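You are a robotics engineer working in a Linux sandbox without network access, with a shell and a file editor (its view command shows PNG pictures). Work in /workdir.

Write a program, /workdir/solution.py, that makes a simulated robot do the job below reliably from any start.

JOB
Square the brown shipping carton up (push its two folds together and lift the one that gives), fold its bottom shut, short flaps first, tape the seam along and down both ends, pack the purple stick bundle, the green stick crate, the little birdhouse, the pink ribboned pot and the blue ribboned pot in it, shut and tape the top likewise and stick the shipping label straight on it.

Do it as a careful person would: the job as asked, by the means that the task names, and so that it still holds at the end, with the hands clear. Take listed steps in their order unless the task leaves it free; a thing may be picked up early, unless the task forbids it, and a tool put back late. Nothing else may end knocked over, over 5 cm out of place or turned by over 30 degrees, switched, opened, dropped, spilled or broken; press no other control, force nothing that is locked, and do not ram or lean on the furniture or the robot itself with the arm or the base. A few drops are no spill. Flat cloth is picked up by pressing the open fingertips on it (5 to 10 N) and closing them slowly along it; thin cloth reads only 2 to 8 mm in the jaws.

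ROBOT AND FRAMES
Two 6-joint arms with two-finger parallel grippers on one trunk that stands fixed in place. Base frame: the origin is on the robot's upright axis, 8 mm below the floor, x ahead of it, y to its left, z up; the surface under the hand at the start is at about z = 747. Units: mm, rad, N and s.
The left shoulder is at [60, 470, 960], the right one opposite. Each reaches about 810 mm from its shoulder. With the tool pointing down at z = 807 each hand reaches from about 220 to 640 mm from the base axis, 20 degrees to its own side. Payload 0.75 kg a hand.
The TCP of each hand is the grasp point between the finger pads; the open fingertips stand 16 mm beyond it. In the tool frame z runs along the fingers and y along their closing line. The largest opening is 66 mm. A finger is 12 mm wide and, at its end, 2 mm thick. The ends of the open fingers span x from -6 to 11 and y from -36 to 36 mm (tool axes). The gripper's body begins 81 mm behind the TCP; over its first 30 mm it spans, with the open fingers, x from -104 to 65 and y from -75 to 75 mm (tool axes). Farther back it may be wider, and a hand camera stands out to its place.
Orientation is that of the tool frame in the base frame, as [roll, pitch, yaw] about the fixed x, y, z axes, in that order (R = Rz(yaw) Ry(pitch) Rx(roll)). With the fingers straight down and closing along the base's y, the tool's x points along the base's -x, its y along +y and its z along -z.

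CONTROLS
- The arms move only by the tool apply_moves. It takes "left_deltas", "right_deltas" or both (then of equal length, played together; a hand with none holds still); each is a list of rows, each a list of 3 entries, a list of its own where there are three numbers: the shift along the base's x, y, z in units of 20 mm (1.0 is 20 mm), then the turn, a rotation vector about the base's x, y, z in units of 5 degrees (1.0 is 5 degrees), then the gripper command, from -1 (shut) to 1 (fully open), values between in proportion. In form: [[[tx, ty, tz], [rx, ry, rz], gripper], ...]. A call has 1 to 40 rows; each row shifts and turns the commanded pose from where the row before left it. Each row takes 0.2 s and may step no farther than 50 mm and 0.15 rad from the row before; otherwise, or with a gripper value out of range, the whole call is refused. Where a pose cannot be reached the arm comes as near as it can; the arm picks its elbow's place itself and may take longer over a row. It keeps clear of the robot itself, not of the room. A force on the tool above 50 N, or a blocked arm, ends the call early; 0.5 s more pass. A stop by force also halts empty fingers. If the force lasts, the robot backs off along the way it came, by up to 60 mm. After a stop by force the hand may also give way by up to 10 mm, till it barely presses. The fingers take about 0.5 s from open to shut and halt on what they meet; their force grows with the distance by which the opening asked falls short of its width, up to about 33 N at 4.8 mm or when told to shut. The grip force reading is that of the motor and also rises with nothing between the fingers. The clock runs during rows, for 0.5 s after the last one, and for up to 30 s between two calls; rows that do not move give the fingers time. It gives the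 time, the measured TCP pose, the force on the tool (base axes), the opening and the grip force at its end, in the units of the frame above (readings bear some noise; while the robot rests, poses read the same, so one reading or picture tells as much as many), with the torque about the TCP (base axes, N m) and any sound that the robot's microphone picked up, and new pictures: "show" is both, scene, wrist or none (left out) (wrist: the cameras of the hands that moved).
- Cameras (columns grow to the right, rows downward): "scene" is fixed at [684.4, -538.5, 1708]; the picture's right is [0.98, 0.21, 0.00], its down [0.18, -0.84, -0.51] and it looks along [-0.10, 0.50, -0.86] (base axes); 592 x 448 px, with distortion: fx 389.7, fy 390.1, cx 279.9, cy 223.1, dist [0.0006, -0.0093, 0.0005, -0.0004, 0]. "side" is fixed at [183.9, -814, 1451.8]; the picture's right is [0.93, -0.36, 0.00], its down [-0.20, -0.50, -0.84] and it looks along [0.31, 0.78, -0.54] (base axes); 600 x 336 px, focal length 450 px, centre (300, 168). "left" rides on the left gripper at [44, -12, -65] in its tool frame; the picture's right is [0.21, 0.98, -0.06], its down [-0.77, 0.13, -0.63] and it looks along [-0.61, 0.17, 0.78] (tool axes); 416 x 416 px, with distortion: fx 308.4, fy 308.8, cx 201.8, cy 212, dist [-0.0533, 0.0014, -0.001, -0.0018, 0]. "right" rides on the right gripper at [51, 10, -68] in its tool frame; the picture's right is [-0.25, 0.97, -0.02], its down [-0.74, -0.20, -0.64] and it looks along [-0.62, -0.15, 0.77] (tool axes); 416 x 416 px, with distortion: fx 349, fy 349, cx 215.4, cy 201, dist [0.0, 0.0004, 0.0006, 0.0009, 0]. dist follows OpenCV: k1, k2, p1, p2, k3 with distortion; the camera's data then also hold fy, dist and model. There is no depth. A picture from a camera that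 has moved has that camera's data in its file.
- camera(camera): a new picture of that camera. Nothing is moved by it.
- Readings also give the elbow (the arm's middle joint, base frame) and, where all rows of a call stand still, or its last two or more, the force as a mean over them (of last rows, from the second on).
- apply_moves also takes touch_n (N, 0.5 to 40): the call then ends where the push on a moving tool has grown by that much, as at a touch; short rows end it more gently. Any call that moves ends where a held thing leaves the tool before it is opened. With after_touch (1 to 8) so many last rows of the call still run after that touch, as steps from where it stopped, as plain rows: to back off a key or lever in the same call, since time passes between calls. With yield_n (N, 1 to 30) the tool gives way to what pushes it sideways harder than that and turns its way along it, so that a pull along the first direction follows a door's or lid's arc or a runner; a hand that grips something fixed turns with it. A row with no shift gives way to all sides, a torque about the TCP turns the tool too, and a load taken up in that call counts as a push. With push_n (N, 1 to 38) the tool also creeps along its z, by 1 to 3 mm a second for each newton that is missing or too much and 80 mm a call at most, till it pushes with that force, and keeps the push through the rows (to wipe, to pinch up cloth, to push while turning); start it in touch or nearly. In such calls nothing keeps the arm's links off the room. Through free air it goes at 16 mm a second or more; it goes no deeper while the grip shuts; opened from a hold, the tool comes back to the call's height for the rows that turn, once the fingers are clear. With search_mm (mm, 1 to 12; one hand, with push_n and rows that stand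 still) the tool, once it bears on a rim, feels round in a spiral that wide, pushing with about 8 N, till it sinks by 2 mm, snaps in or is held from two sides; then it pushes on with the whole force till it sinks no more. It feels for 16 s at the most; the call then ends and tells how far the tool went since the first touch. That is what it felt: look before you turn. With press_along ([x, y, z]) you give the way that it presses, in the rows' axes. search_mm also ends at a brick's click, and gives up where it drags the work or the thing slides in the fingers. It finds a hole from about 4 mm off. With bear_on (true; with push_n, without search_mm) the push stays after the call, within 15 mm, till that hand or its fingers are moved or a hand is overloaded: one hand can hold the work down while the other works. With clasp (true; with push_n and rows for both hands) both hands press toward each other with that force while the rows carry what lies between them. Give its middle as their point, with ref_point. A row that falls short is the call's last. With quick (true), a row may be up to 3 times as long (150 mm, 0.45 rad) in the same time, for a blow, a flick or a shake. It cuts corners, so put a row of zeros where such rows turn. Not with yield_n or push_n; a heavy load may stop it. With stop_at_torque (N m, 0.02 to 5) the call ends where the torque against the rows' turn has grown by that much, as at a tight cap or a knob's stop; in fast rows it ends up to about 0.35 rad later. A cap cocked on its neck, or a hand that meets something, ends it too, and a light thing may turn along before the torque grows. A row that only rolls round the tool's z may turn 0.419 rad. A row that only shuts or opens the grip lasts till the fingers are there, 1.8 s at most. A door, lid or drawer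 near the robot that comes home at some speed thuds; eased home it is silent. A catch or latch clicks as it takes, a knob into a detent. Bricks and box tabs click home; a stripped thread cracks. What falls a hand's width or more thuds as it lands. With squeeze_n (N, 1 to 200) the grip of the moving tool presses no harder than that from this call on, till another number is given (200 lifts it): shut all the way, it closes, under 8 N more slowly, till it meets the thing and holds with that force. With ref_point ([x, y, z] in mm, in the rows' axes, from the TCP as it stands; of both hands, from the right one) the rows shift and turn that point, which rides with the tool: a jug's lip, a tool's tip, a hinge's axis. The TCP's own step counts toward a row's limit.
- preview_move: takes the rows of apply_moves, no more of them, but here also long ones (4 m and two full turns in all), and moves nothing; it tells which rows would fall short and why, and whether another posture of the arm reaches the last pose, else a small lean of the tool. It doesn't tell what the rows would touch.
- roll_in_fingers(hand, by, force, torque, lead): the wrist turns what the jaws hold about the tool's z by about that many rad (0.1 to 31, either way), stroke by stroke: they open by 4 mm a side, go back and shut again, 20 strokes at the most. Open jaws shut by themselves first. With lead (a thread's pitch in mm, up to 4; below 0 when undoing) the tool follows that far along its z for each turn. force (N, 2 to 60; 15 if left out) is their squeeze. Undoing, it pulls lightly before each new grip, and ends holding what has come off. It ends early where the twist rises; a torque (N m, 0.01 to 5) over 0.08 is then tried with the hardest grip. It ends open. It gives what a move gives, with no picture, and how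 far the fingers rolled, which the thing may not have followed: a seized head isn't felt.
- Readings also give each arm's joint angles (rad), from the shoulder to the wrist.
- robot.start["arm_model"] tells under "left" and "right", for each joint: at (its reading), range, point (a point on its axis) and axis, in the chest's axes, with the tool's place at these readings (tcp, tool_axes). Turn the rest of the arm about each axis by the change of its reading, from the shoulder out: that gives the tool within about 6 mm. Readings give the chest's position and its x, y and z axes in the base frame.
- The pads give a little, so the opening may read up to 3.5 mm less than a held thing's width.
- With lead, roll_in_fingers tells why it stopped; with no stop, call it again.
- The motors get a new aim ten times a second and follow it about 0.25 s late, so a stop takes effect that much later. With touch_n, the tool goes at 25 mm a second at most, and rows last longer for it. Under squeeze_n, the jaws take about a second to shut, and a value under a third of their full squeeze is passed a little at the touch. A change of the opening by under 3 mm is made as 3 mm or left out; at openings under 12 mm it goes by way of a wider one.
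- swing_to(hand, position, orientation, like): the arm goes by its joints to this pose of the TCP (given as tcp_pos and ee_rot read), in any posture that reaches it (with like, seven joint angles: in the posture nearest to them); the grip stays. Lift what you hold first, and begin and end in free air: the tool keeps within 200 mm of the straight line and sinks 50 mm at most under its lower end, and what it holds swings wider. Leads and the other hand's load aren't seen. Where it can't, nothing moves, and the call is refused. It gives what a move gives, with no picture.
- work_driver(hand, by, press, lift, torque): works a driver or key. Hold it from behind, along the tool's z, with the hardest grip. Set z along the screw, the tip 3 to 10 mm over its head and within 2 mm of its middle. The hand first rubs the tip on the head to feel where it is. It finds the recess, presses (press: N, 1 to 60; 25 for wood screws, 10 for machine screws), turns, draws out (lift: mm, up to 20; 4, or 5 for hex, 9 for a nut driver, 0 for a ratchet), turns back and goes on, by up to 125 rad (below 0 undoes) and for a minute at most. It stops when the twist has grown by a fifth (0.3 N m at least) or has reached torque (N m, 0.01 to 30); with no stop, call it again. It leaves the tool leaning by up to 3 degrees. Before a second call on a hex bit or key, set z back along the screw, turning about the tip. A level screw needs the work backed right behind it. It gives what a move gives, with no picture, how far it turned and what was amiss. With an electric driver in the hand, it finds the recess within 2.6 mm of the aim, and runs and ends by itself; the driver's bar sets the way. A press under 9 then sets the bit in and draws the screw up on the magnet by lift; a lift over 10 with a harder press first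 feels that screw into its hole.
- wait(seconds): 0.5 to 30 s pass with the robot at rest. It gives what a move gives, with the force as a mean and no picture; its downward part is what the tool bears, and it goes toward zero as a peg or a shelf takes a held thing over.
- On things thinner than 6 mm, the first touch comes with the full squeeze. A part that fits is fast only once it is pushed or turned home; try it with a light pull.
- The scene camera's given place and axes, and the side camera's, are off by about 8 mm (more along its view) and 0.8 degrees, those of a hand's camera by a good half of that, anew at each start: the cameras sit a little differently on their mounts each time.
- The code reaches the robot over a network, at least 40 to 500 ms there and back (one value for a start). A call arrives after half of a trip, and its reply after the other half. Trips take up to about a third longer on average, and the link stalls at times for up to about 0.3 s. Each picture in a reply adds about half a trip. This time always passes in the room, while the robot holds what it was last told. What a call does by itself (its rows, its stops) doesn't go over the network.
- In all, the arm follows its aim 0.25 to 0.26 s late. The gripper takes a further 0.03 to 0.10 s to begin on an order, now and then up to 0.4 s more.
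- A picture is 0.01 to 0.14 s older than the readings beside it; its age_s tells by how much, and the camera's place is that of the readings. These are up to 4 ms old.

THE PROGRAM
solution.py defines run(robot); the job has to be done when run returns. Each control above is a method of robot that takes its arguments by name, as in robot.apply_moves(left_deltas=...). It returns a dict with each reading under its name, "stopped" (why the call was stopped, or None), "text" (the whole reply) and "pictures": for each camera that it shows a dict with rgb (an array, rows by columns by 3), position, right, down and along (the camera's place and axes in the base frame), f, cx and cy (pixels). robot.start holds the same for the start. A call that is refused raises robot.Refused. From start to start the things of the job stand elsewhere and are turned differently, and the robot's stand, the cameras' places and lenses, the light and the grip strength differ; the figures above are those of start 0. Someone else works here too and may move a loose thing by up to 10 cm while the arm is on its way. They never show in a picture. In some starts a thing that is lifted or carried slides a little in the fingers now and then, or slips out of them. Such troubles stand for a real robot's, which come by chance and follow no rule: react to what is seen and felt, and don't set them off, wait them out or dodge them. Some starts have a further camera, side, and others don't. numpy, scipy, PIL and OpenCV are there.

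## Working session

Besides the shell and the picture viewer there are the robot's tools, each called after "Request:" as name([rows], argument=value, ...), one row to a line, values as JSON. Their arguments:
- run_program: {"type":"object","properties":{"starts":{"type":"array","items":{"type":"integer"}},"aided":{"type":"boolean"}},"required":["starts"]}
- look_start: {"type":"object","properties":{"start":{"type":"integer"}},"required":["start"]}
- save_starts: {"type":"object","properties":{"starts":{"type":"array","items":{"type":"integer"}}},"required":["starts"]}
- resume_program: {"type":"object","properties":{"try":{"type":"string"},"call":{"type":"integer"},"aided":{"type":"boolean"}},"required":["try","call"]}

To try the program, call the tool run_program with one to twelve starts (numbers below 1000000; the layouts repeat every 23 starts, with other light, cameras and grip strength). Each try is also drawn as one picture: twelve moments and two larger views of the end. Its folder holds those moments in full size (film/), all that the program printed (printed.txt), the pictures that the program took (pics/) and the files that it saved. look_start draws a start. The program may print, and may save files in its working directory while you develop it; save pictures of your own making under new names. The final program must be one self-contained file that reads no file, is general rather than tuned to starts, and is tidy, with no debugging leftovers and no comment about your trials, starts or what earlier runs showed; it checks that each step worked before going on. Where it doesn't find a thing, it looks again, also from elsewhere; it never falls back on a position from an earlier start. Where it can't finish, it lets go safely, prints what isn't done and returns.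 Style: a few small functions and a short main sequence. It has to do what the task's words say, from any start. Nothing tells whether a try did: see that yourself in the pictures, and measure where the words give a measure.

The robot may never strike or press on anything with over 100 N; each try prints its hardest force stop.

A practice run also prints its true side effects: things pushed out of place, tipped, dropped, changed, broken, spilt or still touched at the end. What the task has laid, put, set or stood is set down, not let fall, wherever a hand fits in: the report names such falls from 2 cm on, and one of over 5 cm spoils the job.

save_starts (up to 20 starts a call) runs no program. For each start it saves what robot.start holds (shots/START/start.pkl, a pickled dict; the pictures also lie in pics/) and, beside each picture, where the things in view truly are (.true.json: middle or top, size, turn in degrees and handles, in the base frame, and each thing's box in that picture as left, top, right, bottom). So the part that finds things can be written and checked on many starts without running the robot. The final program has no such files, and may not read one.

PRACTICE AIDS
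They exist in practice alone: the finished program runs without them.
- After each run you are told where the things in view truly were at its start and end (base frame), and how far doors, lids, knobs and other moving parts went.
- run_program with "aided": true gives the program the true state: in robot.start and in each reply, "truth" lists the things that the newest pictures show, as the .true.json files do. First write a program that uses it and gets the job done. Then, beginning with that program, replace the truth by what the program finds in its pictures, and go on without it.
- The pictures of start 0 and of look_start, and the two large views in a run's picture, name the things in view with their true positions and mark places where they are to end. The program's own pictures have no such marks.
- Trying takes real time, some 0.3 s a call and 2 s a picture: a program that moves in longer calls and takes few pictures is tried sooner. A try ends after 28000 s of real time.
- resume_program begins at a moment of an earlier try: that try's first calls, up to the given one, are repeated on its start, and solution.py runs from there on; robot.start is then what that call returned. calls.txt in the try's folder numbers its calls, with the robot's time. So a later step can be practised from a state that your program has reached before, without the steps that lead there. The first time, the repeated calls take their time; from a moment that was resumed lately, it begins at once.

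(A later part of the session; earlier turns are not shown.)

View /workdir/tmp/m.png

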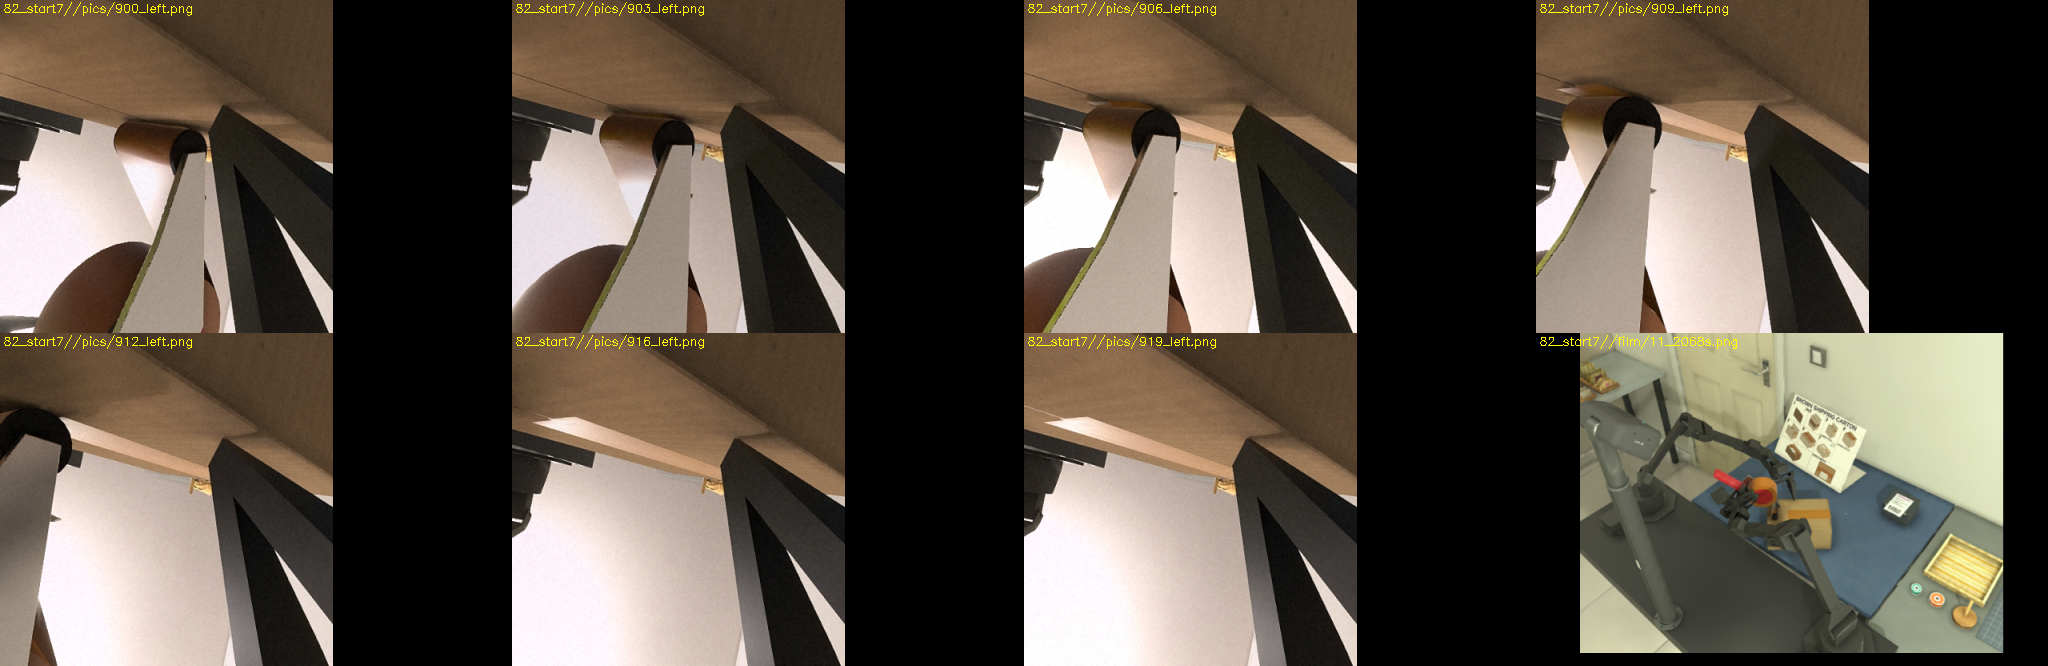

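```bash
cd /workdir && wc -l src/*.py dev.py && cat src/a_arm.py src/b_shapes.py
```

```text
  288 src/a_arm.py
  114 src/b_shapes.py
  167 src/c_rig.py
  145 src/d_camera.py
  245 src/e_sight.py
  110 src/f_carry.py
  155 src/g_square.py
  108 src/h_fold.py
   80 src/i_tape.py
  102 src/j_pack.py
   46 src/k_label.py
  110 src/l_clear.py
   56 src/m_main.py
  135 dev.py
 1861 total
import re
from collections import namedtuple
from contextlib import suppress
from functools import lru_cache, partial
from itertools import combinations, product

import cv2
import numpy as np
from scipy import ndimage
from scipy.optimize import least_squares, minimize
from scipy.spatial import cKDTree
from scipy.spatial.transform import Rotation

X, Y, Z = np.eye(3)


class Trouble(Exception):
    """A step could not be done."""


def expect(condition, complaint):
    if not condition:
        raise Trouble(complaint)


# ---------------------------------------------------------------- geometry

def vec(*values):
    return np.array(values, float)


def unit(v):
    return np.asarray(v, float) / np.linalg.norm(v)


def spin(rotvec):
    return cv2.Rodrigues(np.asarray(rotvec, float))[0]


def turn(axis, degrees):
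    return spin(unit(axis) * np.radians(degrees))


def rotvec(matrix):
    return cv2.Rodrigues(matrix)[0][:, 0]


def axes(z, x=None, y=None):
    """The rotation with this z axis whose x (or y) axis is nearest to the given one."""
    z = unit(z)
    x = unit(np.cross(y, z) if x is None else x - z * (x @ z))
    return np.stack([x, np.cross(z, x), z], 1)


class Pose:
    """A rigid frame; `pose @ other` chains frames and `pose(points)` maps points."""

    def __init__(self, p=(0, 0, 0), R=np.eye(3)):
        self.p, self.R = np.array(p, float), np.array(R, float)

    def __matmul__(self, other):
        return Pose(self(other.p), self.R @ other.R)

    def __call__(self, points):
        return np.asarray(points, float) @ self.R.T + self.p

    def __add__(self, shift):
        return Pose(self.p + shift, self.R)

    @property
    def inv(self):
        return Pose(-self.p @ self.R, self.R.T)

    @property
    def yaw(self):
        return np.degrees(np.arctan2(self.R[1, 0], self.R[0, 0]))

    def toward(self, other, part):
        return Pose(self.p + (other.p - self.p) * part, spin(rotvec(other.R @ self.R.T) * part) @ self.R)


def placed(point, at, R):
    """The frame with rotation R whose own `point` lies `at` the given place."""
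    return Pose(at - R @ point, R)


# ---------------------------------------------------------------- arms

UPPER_ARM, FOREARM, HAND, ELBOW_CRANK, REACH = 305.9, 300.0, 199.7, 0.1974, 598
JOINT_MIN = vec(-3.054, -1.815, 0.21, -3.054, -1.832, -3.054)
JOINT_MAX = vec(3.054, 1.221, 3.106, 3.054, 2.199, 3.054)
JOINT_FRICTION = np.radians([0.24, 0.7, 0.55, 0.28, 0.33, 0.3])
JOINT_SAG = np.radians([0, 0.22, 0.1, 0.9, 0.4, 0])
JOINT_STIFFNESS = vec(150, 270, 270, 95, 95, 20)
OPEN, ROW_SECONDS = 66.0, 0.2
TIP, NO_LOAD = vec(0, 0, 16), (0.0, (0, 0, 0))


def forward(q):
    """The tool's pose and the elbow's place, from the shoulder."""
    waist = spin(Z * q[0])
    elbow = waist @ spin(Y * (q[1] + ELBOW_CRANK))[:, 2] * UPPER_ARM
    forearm = waist @ spin(Y * (q[1] + q[2]))
    R = forearm @ spin(Z * q[3]) @ spin(Y * q[4]) @ spin(Z * q[5])
    return Pose(elbow + forearm[:, 2] * FOREARM + R[:, 2] * HAND, R), elbow


def inverse(pose):
    """The joint angles for a tool pose from the shoulder, with the wrist bent either way."""
    wrist = pose.p - pose.R[:, 2] * HAND
    bend = np.arccos(np.clip((wrist @ wrist - UPPER_ARM ** 2 - FOREARM ** 2) / (2 * UPPER_ARM * FOREARM), -1, 1))
    lift = np.arctan2(np.hypot(*wrist[:2]), wrist[2])
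    lift -= np.arctan2(FOREARM * np.sin(bend), UPPER_ARM + FOREARM * np.cos(bend))
    waist = np.arctan2(wrist[1], wrist[0])
    M = (spin(Z * waist) @ spin(Y * (lift + bend))).T @ pose.R
    return [vec(waist, lift - ELBOW_CRANK, bend + ELBOW_CRANK, np.arctan2(s * M[1, 2], s * M[0, 2]),
                s * np.arccos(np.clip(M[2, 2], -1, 1)), np.arctan2(s * M[2, 1], -s * M[2, 0])) for s in (1, -1)]


def joint_margin(q):
    return min((q - JOINT_MIN).min(), (JOINT_MAX - q).min())


def slack(q):
    """How far the joints are from their limits, the arm from being stretched out and the hand from the forearm."""
    bracket = np.arccos(-0.88 * np.sin(q[4]) * np.cos(q[5]) - 0.46 * np.cos(q[4]))
    return min(joint_margin(q) - 0.04, q[2] - 0.52, bracket - 0.5)


def stride(a, b):
    """The step between two postures, in rows."""
    p, q = forward(a)[0], forward(b)[0]
    return max(np.abs(b - a).max() / 0.22, np.linalg.norm(q.p - p.p) / 44, np.linalg.norm(q.R - p.R) / 0.186)


def joint_torque(q, load, force, at):
    """N m on each joint from the arm's weight with a load (kg, place), and from a force at a point of the tool."""
    tool, elbow = forward(q)
    wrist = tool.p - tool.R[:, 2] * HAND
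    across, along = spin(Z * q[0])[:, 1], unit(wrist - elbow)
    points = np.array([Z * 0, Z * 0, elbow, wrist, wrist, wrist])
    hinges = np.array([Z, across, across, along, spin(along * q[3]) @ across, tool.R[:, 2]])
    masses = [(0.8, elbow * 0.7, 2), (0.74, elbow + (wrist - elbow) * 0.63, 3), (0.67, tool((-10, 0, -110)), 6),
              (load[0], tool(load[1]), 6)]
    levers = sum(kg * (place - points) * (np.arange(6) < carriers)[:, None] for kg, place, carriers in masses)
    weight = 9.81e-3 * (levers[:, 0] * hinges[:, 1] - levers[:, 1] * hinges[:, 0])
    return weight, 1e-3 * (np.cross(hinges, tool(at) - points) @ force)


class Step:
    """A goal for a hand: a pose or joint angles, an opening, and the force it is to press with there."""

    def __init__(self, to=None, grip=None, force=(0, 0, 0)):
        self.to, self.grip, self.force = to, grip, np.array(force, float)

    @classmethod
    def of(cls, goal):
        return goal if isinstance(goal, cls) else cls(grip=goal) if goal is None or np.isscalar(goal) else cls(goal)


def steps_of(way):
    """A way is a list of steps, poses, openings and pauses, or a list of legs that are such lists."""
    return [step for leg in way for step in steps_of(leg)] if isinstance(way, (list, tuple)) else [Step.of(way)]


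class Arm:
    """One arm: its calibration, its aim, and the lead that its soft joints need."""

    def __init__(self, name, reply):
        self.name, self.side = name, 1 if name == "left" else -1
        self.signs = vec(-self.side, 1, 1, -self.side, 1, -self.side)
        self.mount = vec(60, 470 * self.side, 960)
        self.base, self.offsets = Pose(self.mount), np.zeros(6)
        self.unload()
        self.read(reply)
        self.grip, self.camera = self.width, Camera(self, reply["pictures"][name])
        self.restart()

    def unload(self):
        self.held, self.hold, self.load, self.contact, self.cargo = None, None, NO_LOAD, TIP, TIP

    def read(self, reply):
        self.motors = np.array(reply[self.name + "_joint angles"])[[0, 1, 3, 4, 5, 6]] * self.signs
        self.told = Pose(reply[self.name + "_tcp_pos"],
                         Rotation.from_euler("xyz", reply[self.name + "_ee_rot"]).as_matrix())
        self.width = reply[self.name + "_grip_width"]

    def restart(self):
        """Takes the measured pose as the aim, as the robot does after a stop."""
        self.aim, self.sure = self.motors.copy(), False
        sag = 0.85 * JOINT_SAG * joint_torque(self.motors, NO_LOAD, Z * 0, TIP)[0]
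        self.command = forward(self.motors - sag)[0] + self.mount
        self.drag, self.trim, self.force = np.zeros(6), np.zeros(6), np.zeros(3)

    @property
    def row(self):
        return self.aim, self.grip, self.force

    def pose_at(self, motors):
        return self.base @ forward(motors + self.offsets)[0]

    @property
    def pose(self):
        return self.pose_at(self.motors)

    @property
    def goal(self):
        return self.pose_at(self.aim)

    def postures(self, pose):
        return [q - self.offsets for q in inverse(self.base.inv @ pose)]

    def solve(self, pose, near):
        q = self.postures(pose)[int(near[4] + self.offsets[4] < 0)]
        return q + 2 * np.pi * np.round((near - q) / (2 * np.pi))

    def trace(self, way):
        """The least slack along a way in the better posture, with the joint angles and openings that it passes."""
        steps, opening = [], self.grip
        for step in steps_of(way):
            opening = opening if step.grip is None else step.grip
            steps.append((steps[-1][0] if step.to is None else step.to, opening))
        options = []
        for first in self.postures(steps[0][0]):
            rows, least = [(first, steps[0][1])], min(slack(first), 2.5 * abs(first[4]) - 0.1)
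            for (a, _), (b, opening) in zip(steps, steps[1:]):
                count = int(np.linalg.norm(a.R - b.R) / 0.3 + np.linalg.norm(a.p - b.p) / 25) + 1
                for part in np.arange(1, count + 1) / count if least > -0.5 else ():
                    q = self.solve(a.toward(b, part), rows[-1][0])
                    least = min(least, slack(q), 2.5 * q[4] * np.sign(first[4]) - 0.1, 0.5 - abs(q[3] - rows[-1][0][3]) / 4)
                    rows.append((q, opening))
            options.append((min(least, 0.3) - 0.01 * abs(first[3]), rows))
        return max(options, key=lambda option: option[0])

    def body(self, q, opening):
        """Points on the forearm, the hand and what it holds."""
        tool, elbow = forward(q + self.offsets)
        forearm = Pose(elbow, spin(Z * q[0]) @ spin(Y * (q[1] + q[2])))
        held = self.width if opening == 0 == self.grip else 0
        points = [forearm(FOREARM_POINTS), tool(hand_points(round(max(opening, held)))), tool(self.cargo)]
        return self.base(np.vstack(points))

    def seconds(self, row, step, speed, rate):
        q, grip, force = row
        if step.to is None:
            return 0
        a, b = self.pose_at(q), step.to if isinstance(step.to, Pose) else self.pose_at(step.to)
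        angle = np.linalg.norm(rotvec(b.R @ a.R.T) if isinstance(step.to, Pose) else step.to - q)
        return max(np.linalg.norm(b.p - a.p) / speed, np.degrees(angle) / rate, np.linalg.norm(step.force - force) / 20)

    def leg(self, row, step, count):
        """So many rows of (joint angles, opening, force) from this row to the step; poses in a straight line."""
        q, grip, force = row
        if step.to is None:
            return [(q, grip if step.grip is None else step.grip, force)] * count
        start, rows = self.pose_at(q), []
        for part in np.arange(1, count + 1) / count:
            if isinstance(step.to, Pose):
                q = self.solve(start.toward(step.to, part), q)
                if joint_margin(q) < -0.03 or q[2] < JOINT_MIN[2] + 0.02:
                    raise Trouble(f"the {self.name} arm cannot reach {np.round(step.to.p)}")
            else:
                q = row[0] + (step.to - row[0]) * part
            opening = grip if step.grip is None else grip + (step.grip - grip) * part
            rows.append((q, opening, force + (step.force - force) * part))
        return rows

    def correct(self):
        """A joint that fell short gets more lead; one that went too far is led the other way."""
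        miss = self.aim - self.motors
        way = np.sign(miss) * (np.abs(miss) > 0.0015)
        self.trim = np.clip(self.trim + miss * (way * self.drag > 0.7), -0.03, 0.03)
        self.drag = np.where(way, way, self.drag)

    def rows_to(self, q, grip, force):
        """The shift and turn of the command that bring the motors to q, against friction and gravity."""
        step = q - self.aim
        self.drag += (np.sign(step) - self.drag) * (1 - np.exp(-np.abs(step) / 0.005))
        self.trim *= np.exp(-np.abs(step).max() / 0.5)
        torque, push = joint_torque(q, self.load, force, self.contact)
        friction = JOINT_FRICTION + np.radians(0.08) * abs(torque[1]) * vec(0, 1, 0, 0, 0, 0)
        lead = self.drag * friction - JOINT_SAG * torque + push / JOINT_STIFFNESS + self.trim
        command = forward(np.clip(q + lead, JOINT_MIN + 0.02, JOINT_MAX - 0.02))[0] + self.mount
        shift, twist = command.p - self.command.p, rotvec(command.R @ self.command.R.T)
        part = 1 / max(1, np.linalg.norm(shift) / 49, np.linalg.norm(twist) / 0.148)
        self.aim, self.command, self.grip, self.force = q, self.command.toward(command, part), grip, force
        return [(shift * part / 20).tolist(), (np.degrees(twist) * part / 5).tolist(),
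                float(np.clip(2 * grip / OPEN - 1, -1, 1))]


# ---------------------------------------------------------------- shapes

DOWN = axes(-Z, -X)
CARD, HALF_WIDTH, HALF_LENGTH, RIM, FLAP_END = 3.5, 86.7, 121.7, 47.0, 136.0
LID = RIM + 1.5 * CARD
BACK, LEFT, FRONT, RIGHT = range(4)
SHUT = (90, 90, 90, 90)


class Block:
    """A box about the origin of a frame, its upright edges rounded by some radius."""

    def __init__(self, pose, size, radius=0):
        self.pose, self.half, self.radius = pose, np.array(size, float) / 2, radius

    def distance(self, points):
        d = np.abs((points - self.pose.p) @ self.pose.R) - self.half
        flat = d[..., :2] + self.radius
        flat = np.linalg.norm(np.maximum(flat, 0), axis=-1) + np.minimum(flat.max(-1), 0) - self.radius
        return np.hypot(np.maximum(flat, 0), np.maximum(d[..., 2], 0)) + np.minimum(np.maximum(flat, d[..., 2]), 0)

    def outline(self, *levels):
        """Points round the block at levels from -1 (its foot) to 1 (its top)."""
        angles = np.radians(np.arange(0, 360, 30 if self.radius else 45))
        ways = np.stack([np.cos(angles), np.sin(angles), 0 * angles], 1)
        ring = np.sign(ways.round(3)) * (self.half - self.radius) + ways * self.radius
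        return self.pose(np.vstack([ring + Z * self.half * level for level in levels]))

    def filling(self):
        return self.pose(grid(*(np.linspace(-half, half, int(half / 10) + 2) for half in self.half)))


class Cloud:
    """A body that is known by points on it."""

    def __init__(self, points):
        self.tree = cKDTree(points)

    def distance(self, points):
        return self.tree.query(points, distance_upper_bound=70)[0] - 20


def clearance(points, blocks):
    """The least distance of each set of points from the blocks."""
    return np.min([block.distance(points).min(-1) for block in blocks], 0)


def grid(xs, ys, zs):
    return np.stack(np.meshgrid(xs, ys, zs, indexing="ij"), -1).reshape(-1, 3).astype(float)


FOREARM_POINTS = grid((-25, 25), (-30, 30), np.linspace(30, 300, 8))


def finger_points(opening, side):
    widths = [(z, np.interp(z, (-48, 16), (27, 6)), np.interp(z, (-48, 16), (26, 3))) for z in (16, 6, -6, -20, -34, -48, -65)]
    return np.vstack([grid((-half, 0, half), side * (opening / 2 + vec(0, thick)), (z,)) for z, half, thick in widths])


@lru_cache
def hand_points(opening):
    """Points on the fingers, their rail, both cameras and the wrist, in the tool frame."""
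    parts = [grid((-18, 22), np.linspace(-76, 76, 7), (-81, -103)), grid((50, 65), (-18, 18), (-75, -95)),
             grid((-60, -85, -110), (-25, 0, 25), (-102, -143)), grid((-35, 0, 35), (-35, 0, 35), (-130, -165, -200))]
    return np.vstack(parts + [finger_points(opening, side) for side in (1, -1)])


class Carton:
    """The tube about its middle: x to the back wall, y to the left one, z to the upper flaps.

    Shear and flap angles are in degrees; a flap counts inward from the plane of its wall."""

    def __init__(self, pose, shear=0, upper=(0, 0, 0, 0), lower=(0, 0, 0, 0)):
        self.pose, self.shear, self.upper, self.lower = pose, shear, np.array(upper, float), np.array(lower, float)

    def but(self, **changes):
        return Carton(**{**vars(self), **changes})

    def wall(self, side):
        """The middle of a wall, with x pointing out of the carton."""
        skew, R = turn(Z, -self.shear), turn(Z, 90 * side)
        if side in (BACK, FRONT):
            return self.pose @ Pose(skew @ R @ X * HALF_WIDTH, R)
        return self.pose @ Pose(R @ X * HALF_LENGTH, skew @ R)

    def flap(self, side, angle, end=1):
        """The middle of a flap's hinge, with z along the flap and x out of its outer face."""
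        height = RIM + CARD * (side in (BACK, FRONT))
        return self.wall(side) @ Pose(Z * height * end, turn(X, 90 - 90 * end) @ turn(Y, -angle))

    def panels(self):
        """The corners of each wall and flap."""
        panels = []
        for side, half in enumerate((HALF_LENGTH, HALF_WIDTH) * 2):
            flap = grid((-1, 1), (3 - half, half - 3), (0, 84 + CARD * (side % 2)))
            panels += [self.wall(side)(grid((-1, 1), (-half, half), (-50, 50))),
                       self.flap(side, self.upper[side])(flap), self.flap(side, self.lower[side], -1)(flap)]
        return panels

    def bulk(self):
        """The carton as one solid, and the flaps that stand out from it."""
        top, foot = (max(LID, RIM + 89 * np.cos(np.radians(angles)).max()) for angles in (self.upper, self.lower))
        skew = 2 * HALF_WIDTH * abs(np.sin(np.radians(self.shear)))
        size = (2 * HALF_WIDTH + CARD, 2 * HALF_LENGTH + CARD + skew, top + foot)
        return [Block(self.pose @ Pose(Z * (top - foot) / 2), size)] + [
            Block(self.flap(side, angle) @ Pose((-15, 0, 44)), (34, 240 - 70 * (side % 2), 88))
            for side, angle in enumerate(self.upper) if angle < 0]

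    def lining(self):
        """The walls and upper flaps, thickened outward, for work inside the carton."""
        return [Block(frame @ Pose((40 - CARD / 2, 0, middle)), (80, 240 - 70 * (side % 2), height)) for side in range(4)
                for frame, middle, height in ((self.wall(side), 0, 100), (self.flap(side, self.upper[side]), 44, 88))]
```

```bash
cd /workdir && cat src/c_rig.py src/d_camera.py
```

```text
# ---------------------------------------------------------------- moving

class Rig:
    """The robot with both arms, moved in true poses, and what it knows of the table."""

    def __init__(self, robot):
        self.robot, self.room, self.things, self.packed, self.heard = robot, {}, {}, {}, []
        self.table = self.place = self.carton = self.gun_home = None
        self.left, self.right = self.arms = Arm("left", robot.start), Arm("right", robot.start)

    def note(self, reply):
        self.heard += re.findall(r"heard:.*", reply["text"])
        for arm in self.arms:
            arm.read(reply)
        return reply

    def play(self, tracks):
        """Runs lists of (joint angles, opening, force), one entry a row; an arm without a list keeps its aim."""
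        count, done = len(next(iter(tracks.values()))), 0
        tracks = {arm: tracks.get(arm, [arm.row] * count) for arm in self.arms}
        while done < count:
            rows = {arm.name + "_deltas": [arm.rows_to(*entry) for entry in track[done:done + 40]]
                    for arm, track in tracks.items()}
            stopped = self.note(self.robot.apply_moves(**rows))["stopped"]
            if not stopped:
                done += 40
                continue
            for arm in self.arms:
                arm.restart()
            expect("left the tool" in stopped, stopped)
            for arm in self.arms:
                if arm.held and f"{arm.name} hand" in stopped:
                    self.lose(arm)
            done = min(done + int(re.search(r"\d+|$", stopped)[0] or 40) - 1, count - 1)

    def lose(self, arm):
        name, last = arm.held, self.things[arm.held]
        now = arm.pose @ arm.hold.inv
        self.things[name] = level(*now.p[:2], last.p[2], now.yaw)
        arm.unload()
        raise Trouble(f"the {name} slipped from the fingers")

    def move(self, ways, speed=130, rate=32):
        """Leads each arm along its way, step by step in time with the other."""
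        tracks = {arm: [arm.row] for arm in ways}
        for stage in zip(*map(steps_of, ways.values())):
            stage = dict(zip(ways, stage))
            seconds = max(arm.seconds(tracks[arm][-1], step, speed, rate) for arm, step in stage.items())
            for arm, step in stage.items():
                tracks[arm] += arm.leg(tracks[arm][-1], step, max(1, int(np.ceil(seconds / ROW_SECONDS - 0.01))))
        self.play(self.smooth(tracks))

    @staticmethod
    def smooth(tracks):
        """Splits the rows that are too long."""
        out = {arm: [] for arm in tracks}
        for k in range(1, len(next(iter(tracks.values())))):
            parts = int(max(stride(t[k - 1][0], t[k][0]) for t in tracks.values())) + 1
            for arm, t in tracks.items():
                out[arm] += [(q, *t[k][1:]) for q in np.linspace(t[k - 1][0], t[k][0], parts + 1)[1:]]
        return out

    def go(self, arm, *way, **pace):
        self.move({arm: way}, **pace)

    def both(self, ways, **pace):
        self.move(dict(zip(self.arms, ways)), **pace)

    def settle(self, *arms, within=1.5):
        """In free air, trims the commands until the hands are at their aims."""
        for _ in range(4):
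            off = [arm for arm in arms if np.linalg.norm(arm.pose.p - arm.goal.p) > within]
            if not off:
                return
            for arm in off:
                arm.correct()
            self.play({arm: [arm.row] for arm in off})

    def swing(self, arm):
        """Tells the robot the arm's command and posture outright, where rows only tell changes."""
        try:
            self.note(self.robot.swing_to(hand=arm.name, position=arm.command.p.tolist(),
                                          orientation=Rotation.from_matrix(arm.command.R).as_euler("xyz").tolist(),
                                          like=np.insert(arm.aim * arm.signs, 2, 0).tolist()))
        except self.robot.Refused as refusal:
            arm.restart()
            raise Trouble(str(refusal))
        arm.sure = True

    def other(self, arm):
        return self.arms[arm is self.left]

    def blocks(self, arm, without=()):
        """What is in an arm's way."""
        other = self.other(arm)
        room = {**self.room, "other arm": [Cloud(other.body(other.aim, other.grip))]}
        return [block for name, blocks in room.items() if name not in without for block in blocks]

    @staticmethod
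    def leeway(arm, way, blocks, needed=-15):
        """The least room along a way, in mm: to the blocks, and to the arm's limits at 100 mm a radian."""
        if np.linalg.norm(steps_of(way)[0].to(-Z * HAND) - arm.mount) > REACH + 15:
            return -np.inf
        least, rows = arm.trace(way)
        if 100 * least < needed:
            return 100 * least - 100
        return min(100 * least, clearance(np.vstack([arm.body(*row) for row in rows]), blocks))

    def choose(self, arm, ways, without=(), enough=15, least=-8):
        """The first of the ways with enough leeway, else the one with the most."""
        blocks, best = self.blocks(arm, without), None
        for way in ways:
            leeway = self.leeway(arm, way, blocks, least)
            if leeway > least:
                least, best = leeway, way
            if leeway >= enough:
                break
        if best is None:
            raise Trouble(f"the {arm.name} arm has no room for its work")
        return best

    def route(self, arm, goal, opening):
        """Postures that lead the arm through free air to a goal."""
        blocks, chance = self.blocks(arm), np.random.default_rng(0)
        parts = np.linspace(0, 1, 8 + int(2 * stride(arm.aim, goal)))[:, None]
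        bulges = np.hstack([np.interp(parts, (0, 0.1, 0.5, 0.9, 1), row) for row in np.eye(5)[1:4]])
        line = arm.aim + (goal - arm.aim) * np.interp(parts, (0, 0.1, 0.9, 1), (0, 0.04, 0.96, 1))
        best, detour, route = -np.inf, np.zeros((3, 6)), line
        for trial in range(150):
            bends = -vec(0, 0.1, 0, 0, 0, 0) * trial + np.zeros((3, 1))
            if trial > 6:
                bends = 0.9 * detour + chance.normal(0, chance.uniform(0.03, 0.3), (3, 6)) * (1, 1, 1, 1, 0, 1)
            way = np.clip(line + bulges @ bends, np.minimum(JOINT_MIN + 0.1, line), np.maximum(JOINT_MAX - 0.1, line))
            points = np.array([arm.body(q, opening) for q in way])
            room = np.minimum(clearance(points, blocks), [100 * slack(q) + 30 for q in way])
            wanted = np.min([room[k] - 3 + 0.2 * np.abs(points - points[k]).max((1, 2)) for k in (0, -1)], 0)
            spare = (room - np.minimum(wanted, 30)).min()
            if spare > best:
                best, detour, route = spare, bends, way
            if best >= -trial / 10:
                return route
        if best < -22:
            raise Trouble(f"the {arm.name} arm finds no free way")
        return route

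    def travel(self, ways):
        """Takes the arms through free air to the first steps of their ways, in postures that suit the rest."""
        for arm, way in ways.items():
            goal, opening = arm.trace(way)[1][0]
            route = list(self.route(arm, goal, max(opening, arm.grip)))
            if goal[4] * arm.aim[4] < 0:
                route = self.flip_wrist(arm, route)
            self.play(self.smooth({arm: [arm.row] + [(q, opening, Z * 0) for q in route]}))
            if not arm.sure or np.abs(arm.motors - goal).max() > 0.5:
                self.swing(arm)
        self.settle(*ways)

    def flip_wrist(self, arm, route):
        """Follows a route until the wrist is bent the other way; rows cannot lead it through straight."""
        bends = np.array(route)[:, 4] * np.sign(arm.aim[4])
        before, after = max((bends > 0.15).sum(), 1), min((bends > -0.15).sum(), len(route) - 1)
        self.play(self.smooth({arm: [arm.row] + [(q, arm.grip, Z * 0) for q in route[:before]]}))
        arm.aim, arm.command = route[after], forward(route[after])[0] + arm.mount
        self.swing(arm)
        return route[after:]


# ---------------------------------------------------------------- cameras and calibration

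def nudge(values):
    """A small shift in mm and turn in degrees."""
    return Pose(values[:3], spin(np.radians(values[3:6])))


def lens(focal, centre):
    return np.vstack([np.column_stack([np.diag(focal), centre]), Z])


class Camera:
    """A hand's camera: its lens, its place on the tool and its colour cast."""

    def __init__(self, arm, picture):
        self.arm, self.zoom, self.grey = arm, 1.0, np.ones(3)
        self.mount = self.told = arm.told.inv @ Pose(picture["position"], axes(picture["along"], vec(*picture["right"])))
        self.focal = vec(picture["f"], picture.get("fy", picture["f"]))
        self.centre = vec(picture["cx"], picture["cy"]) - 0.5
        self.size = picture["rgb"].shape[1::-1]
        K = lens(self.focal, self.centre)
        self.maps = cv2.initUndistortRectifyMap(K, vec(*picture.get("dist", [0] * 5)), None, K, self.size, cv2.CV_32FC1)


class View:
    """A picture, freed of distortion, with the joint angles at which it was taken."""

    def __init__(self, camera, picture):
        self.camera, self.motors, self.opening = camera, camera.arm.motors, round(camera.arm.width)
        self.rgb = cv2.remap(picture["rgb"], *camera.maps, cv2.INTER_CUBIC, borderMode=cv2.BORDER_REPLICATE)
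        self.update()

    def update(self):
        self.pose = self.camera.arm.pose_at(self.motors) @ self.camera.mount
        self.focal = self.camera.focal * self.camera.zoom
        self.unproject = self.pose.R @ np.linalg.inv(lens(self.focal, self.camera.centre))

    def project(self, points):
        local = (points - self.pose.p) @ self.pose.R
        return local[..., :2] / np.maximum(local[..., 2:], 5) * self.focal + self.camera.centre


def snap(rig, arm):
    rig.go(arm, None)
    return View(arm.camera, rig.robot.camera(camera=arm.name)["pictures"][arm.name])


def look(rig, arm, target, places, roll=0):
    """A list with a view of the target from the first of these places that the arm can take its camera to, if any."""
    ways = ([Step(Pose(place, axes(target - place, y=-X) @ turn(Z, 180 + arm.side * (roll + more))) @ arm.camera.mount.inv, OPEN)]
            for place in places for more in sorted(range(-150, 181, 30), key=abs))
    try:
        way = rig.choose(arm, ways, enough=20, least=12)
    except Trouble:
        return []
    rig.travel({arm: way})
    return [snap(rig, arm)]


def park(rig, *arms):
    rig.travel({arm: [Step(Pose((290, 430 * arm.side, 1080), DOWN), OPEN)] for arm in arms})


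def matched(views):
    """Pairs of pixels that seem to show the same spot, and the views that they lie in."""
    sift, features = cv2.SIFT_create(700, contrastThreshold=0.02, enable_precise_upscale=True), []
    for k, view in enumerate(views):
        keys, looks = sift.detectAndCompute(view.rgb, None)
        if len(keys) > 10:
            features.append((k, np.array([key.pt for key in keys]), np.sqrt(looks / looks.sum(1, keepdims=True))))
    pixels, owners = [], []
    for (a, at_a, looks_a), (b, at_b, looks_b) in combinations(features, 2):
        unlike = 1 - looks_a @ looks_b.T
        best, (first, second) = unlike.argmin(1), np.partition(unlike, 1, 1)[:, :2].T
        good = (first < 0.6 * second) & (unlike.argmin(0)[best] == np.arange(len(best)))
        good &= np.linalg.norm(at_a - at_b[best], axis=1) > 6
        pixels += zip(at_a[good], at_b[best[good]])
        owners += [(a, b)] * good.sum()
    return np.reshape(pixels, (-1, 2, 2)), np.reshape(owners, (-1, 2)).astype(int)


def crossing(views, pixels, owners):
    """Where the rays of matched pixels pass each other, and by how many pixels they miss."""
    eyes = np.array([view.pose.p for view in views])[owners]
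    u, v = np.einsum("nkij,nkj->kni", np.array([view.unproject for view in views])[owners], np.insert(pixels, 2, 1, -1))
    between = eyes[:, 1] - eyes[:, 0]
    normal, across_u, across_v = np.cross(u, v), np.cross(between, u), np.cross(between, v)
    depth = (across_v * normal).sum(1) / (normal * normal).sum(1)
    miss = (normal * between).sum(1) / np.sqrt((across_u ** 2 + across_v ** 2).sum(1))
    return eyes[:, 0] + u * depth[:, None], miss * views[0].focal[0]


# How far the joints' zeros, the shoulder's frame, the camera's mount and its focal length may be off.
DOUBT = vec(*np.radians([0.7, 0.6, 0.6, 2.5, 2.5, 2.5]), 1, 1, 1, 0.1, 0.1, 0.01, 3, 3, 4, 0.3, 0.3, 0.3, 0.01)


def calibrate(arms, views):
    """Fits both arms and their cameras so that all views agree; returns the spots that they show."""
    def misses(x, used):
        for arm, values in zip(arms, x.reshape(2, -1) * DOUBT):
            arm.offsets, arm.base = values[:6], nudge(values[6:]) + arm.mount
            arm.camera.mount, arm.camera.zoom = arm.camera.told @ nudge(values[12:]), 1 + values[18]
        for view in views:
            view.update()
        return crossing(views, pixels[used], owners[used])[1]

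    def errors(x, used, within):
        miss = misses(x, used) * 3 / within
        return np.concatenate([0.6 * miss / np.hypot(1, miss), x])

    pixels, owners = matched(views)
    x, pair = np.zeros(2 * len(DOUBT)), owners @ (len(views), 1)
    for within in (45, 12, 4, 1.5):
        used = np.abs(misses(x, ...)) < within
        used &= np.bincount(pair, used)[pair] >= 6
        if used.sum() < 1000:
            raise Trouble("the hands' pictures have too little in common")
        x = least_squares(errors, x, max_nfev=8, args=(used, within)).x
    misses(x, used);log('cal',used.sum(),len(used),'%.2f'%np.median(np.abs(misses(x,used))),*[np.degrees(a.offsets) for a in arms])
    return crossing(views, pixels[used], owners[used])[0]


# For the left arm, and mirrored for the right one: the camera's place, where it looks, and its roll.
SURVEY = [((300, 380, 1150), (330, 410, 740), 0), ((430, 270, 1130), (290, 270, 740), 90),
          ((420, 120, 1130), (300, 50, 740), 150), ((400, 80, 1150), (470, 170, 740), 30),
          ((380, 250, 1150), (470, 410, 740), -60), ((500, 330, 1130), (580, 360, 740), -30),
          ((300, 350, 1120), (430, 130, 740), 60), ((280, 330, 1120), (620, 130, 770), 100),
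          ((450, 350, 1080), (700, 80, 790), -30), ((330, 60, 1150), (640, 40, 760), 0),
          ((400, -30, 1050), (720, 40, 810), 120), ((450, 150, 1000), (750, 30, 830), 180),
          ((300, 150, 980), (720, 40, 820), -120), ((480, 20, 1100), (700, 40, 790), -90),
          ((380, 230, 950), (720, 50, 810), 40)]


def survey(rig):
    """Views of the whole table from both hands, with their wrists in all manner of postures."""
    views = []
    park(rig, *rig.arms)
    for arm in rig.arms:
        mirror = vec(1, arm.side, 1)
        for place, target, roll in SURVEY:
            views += look(rig, arm, mirror * target, [mirror * place], roll)
        park(rig, arm)
    return views
```

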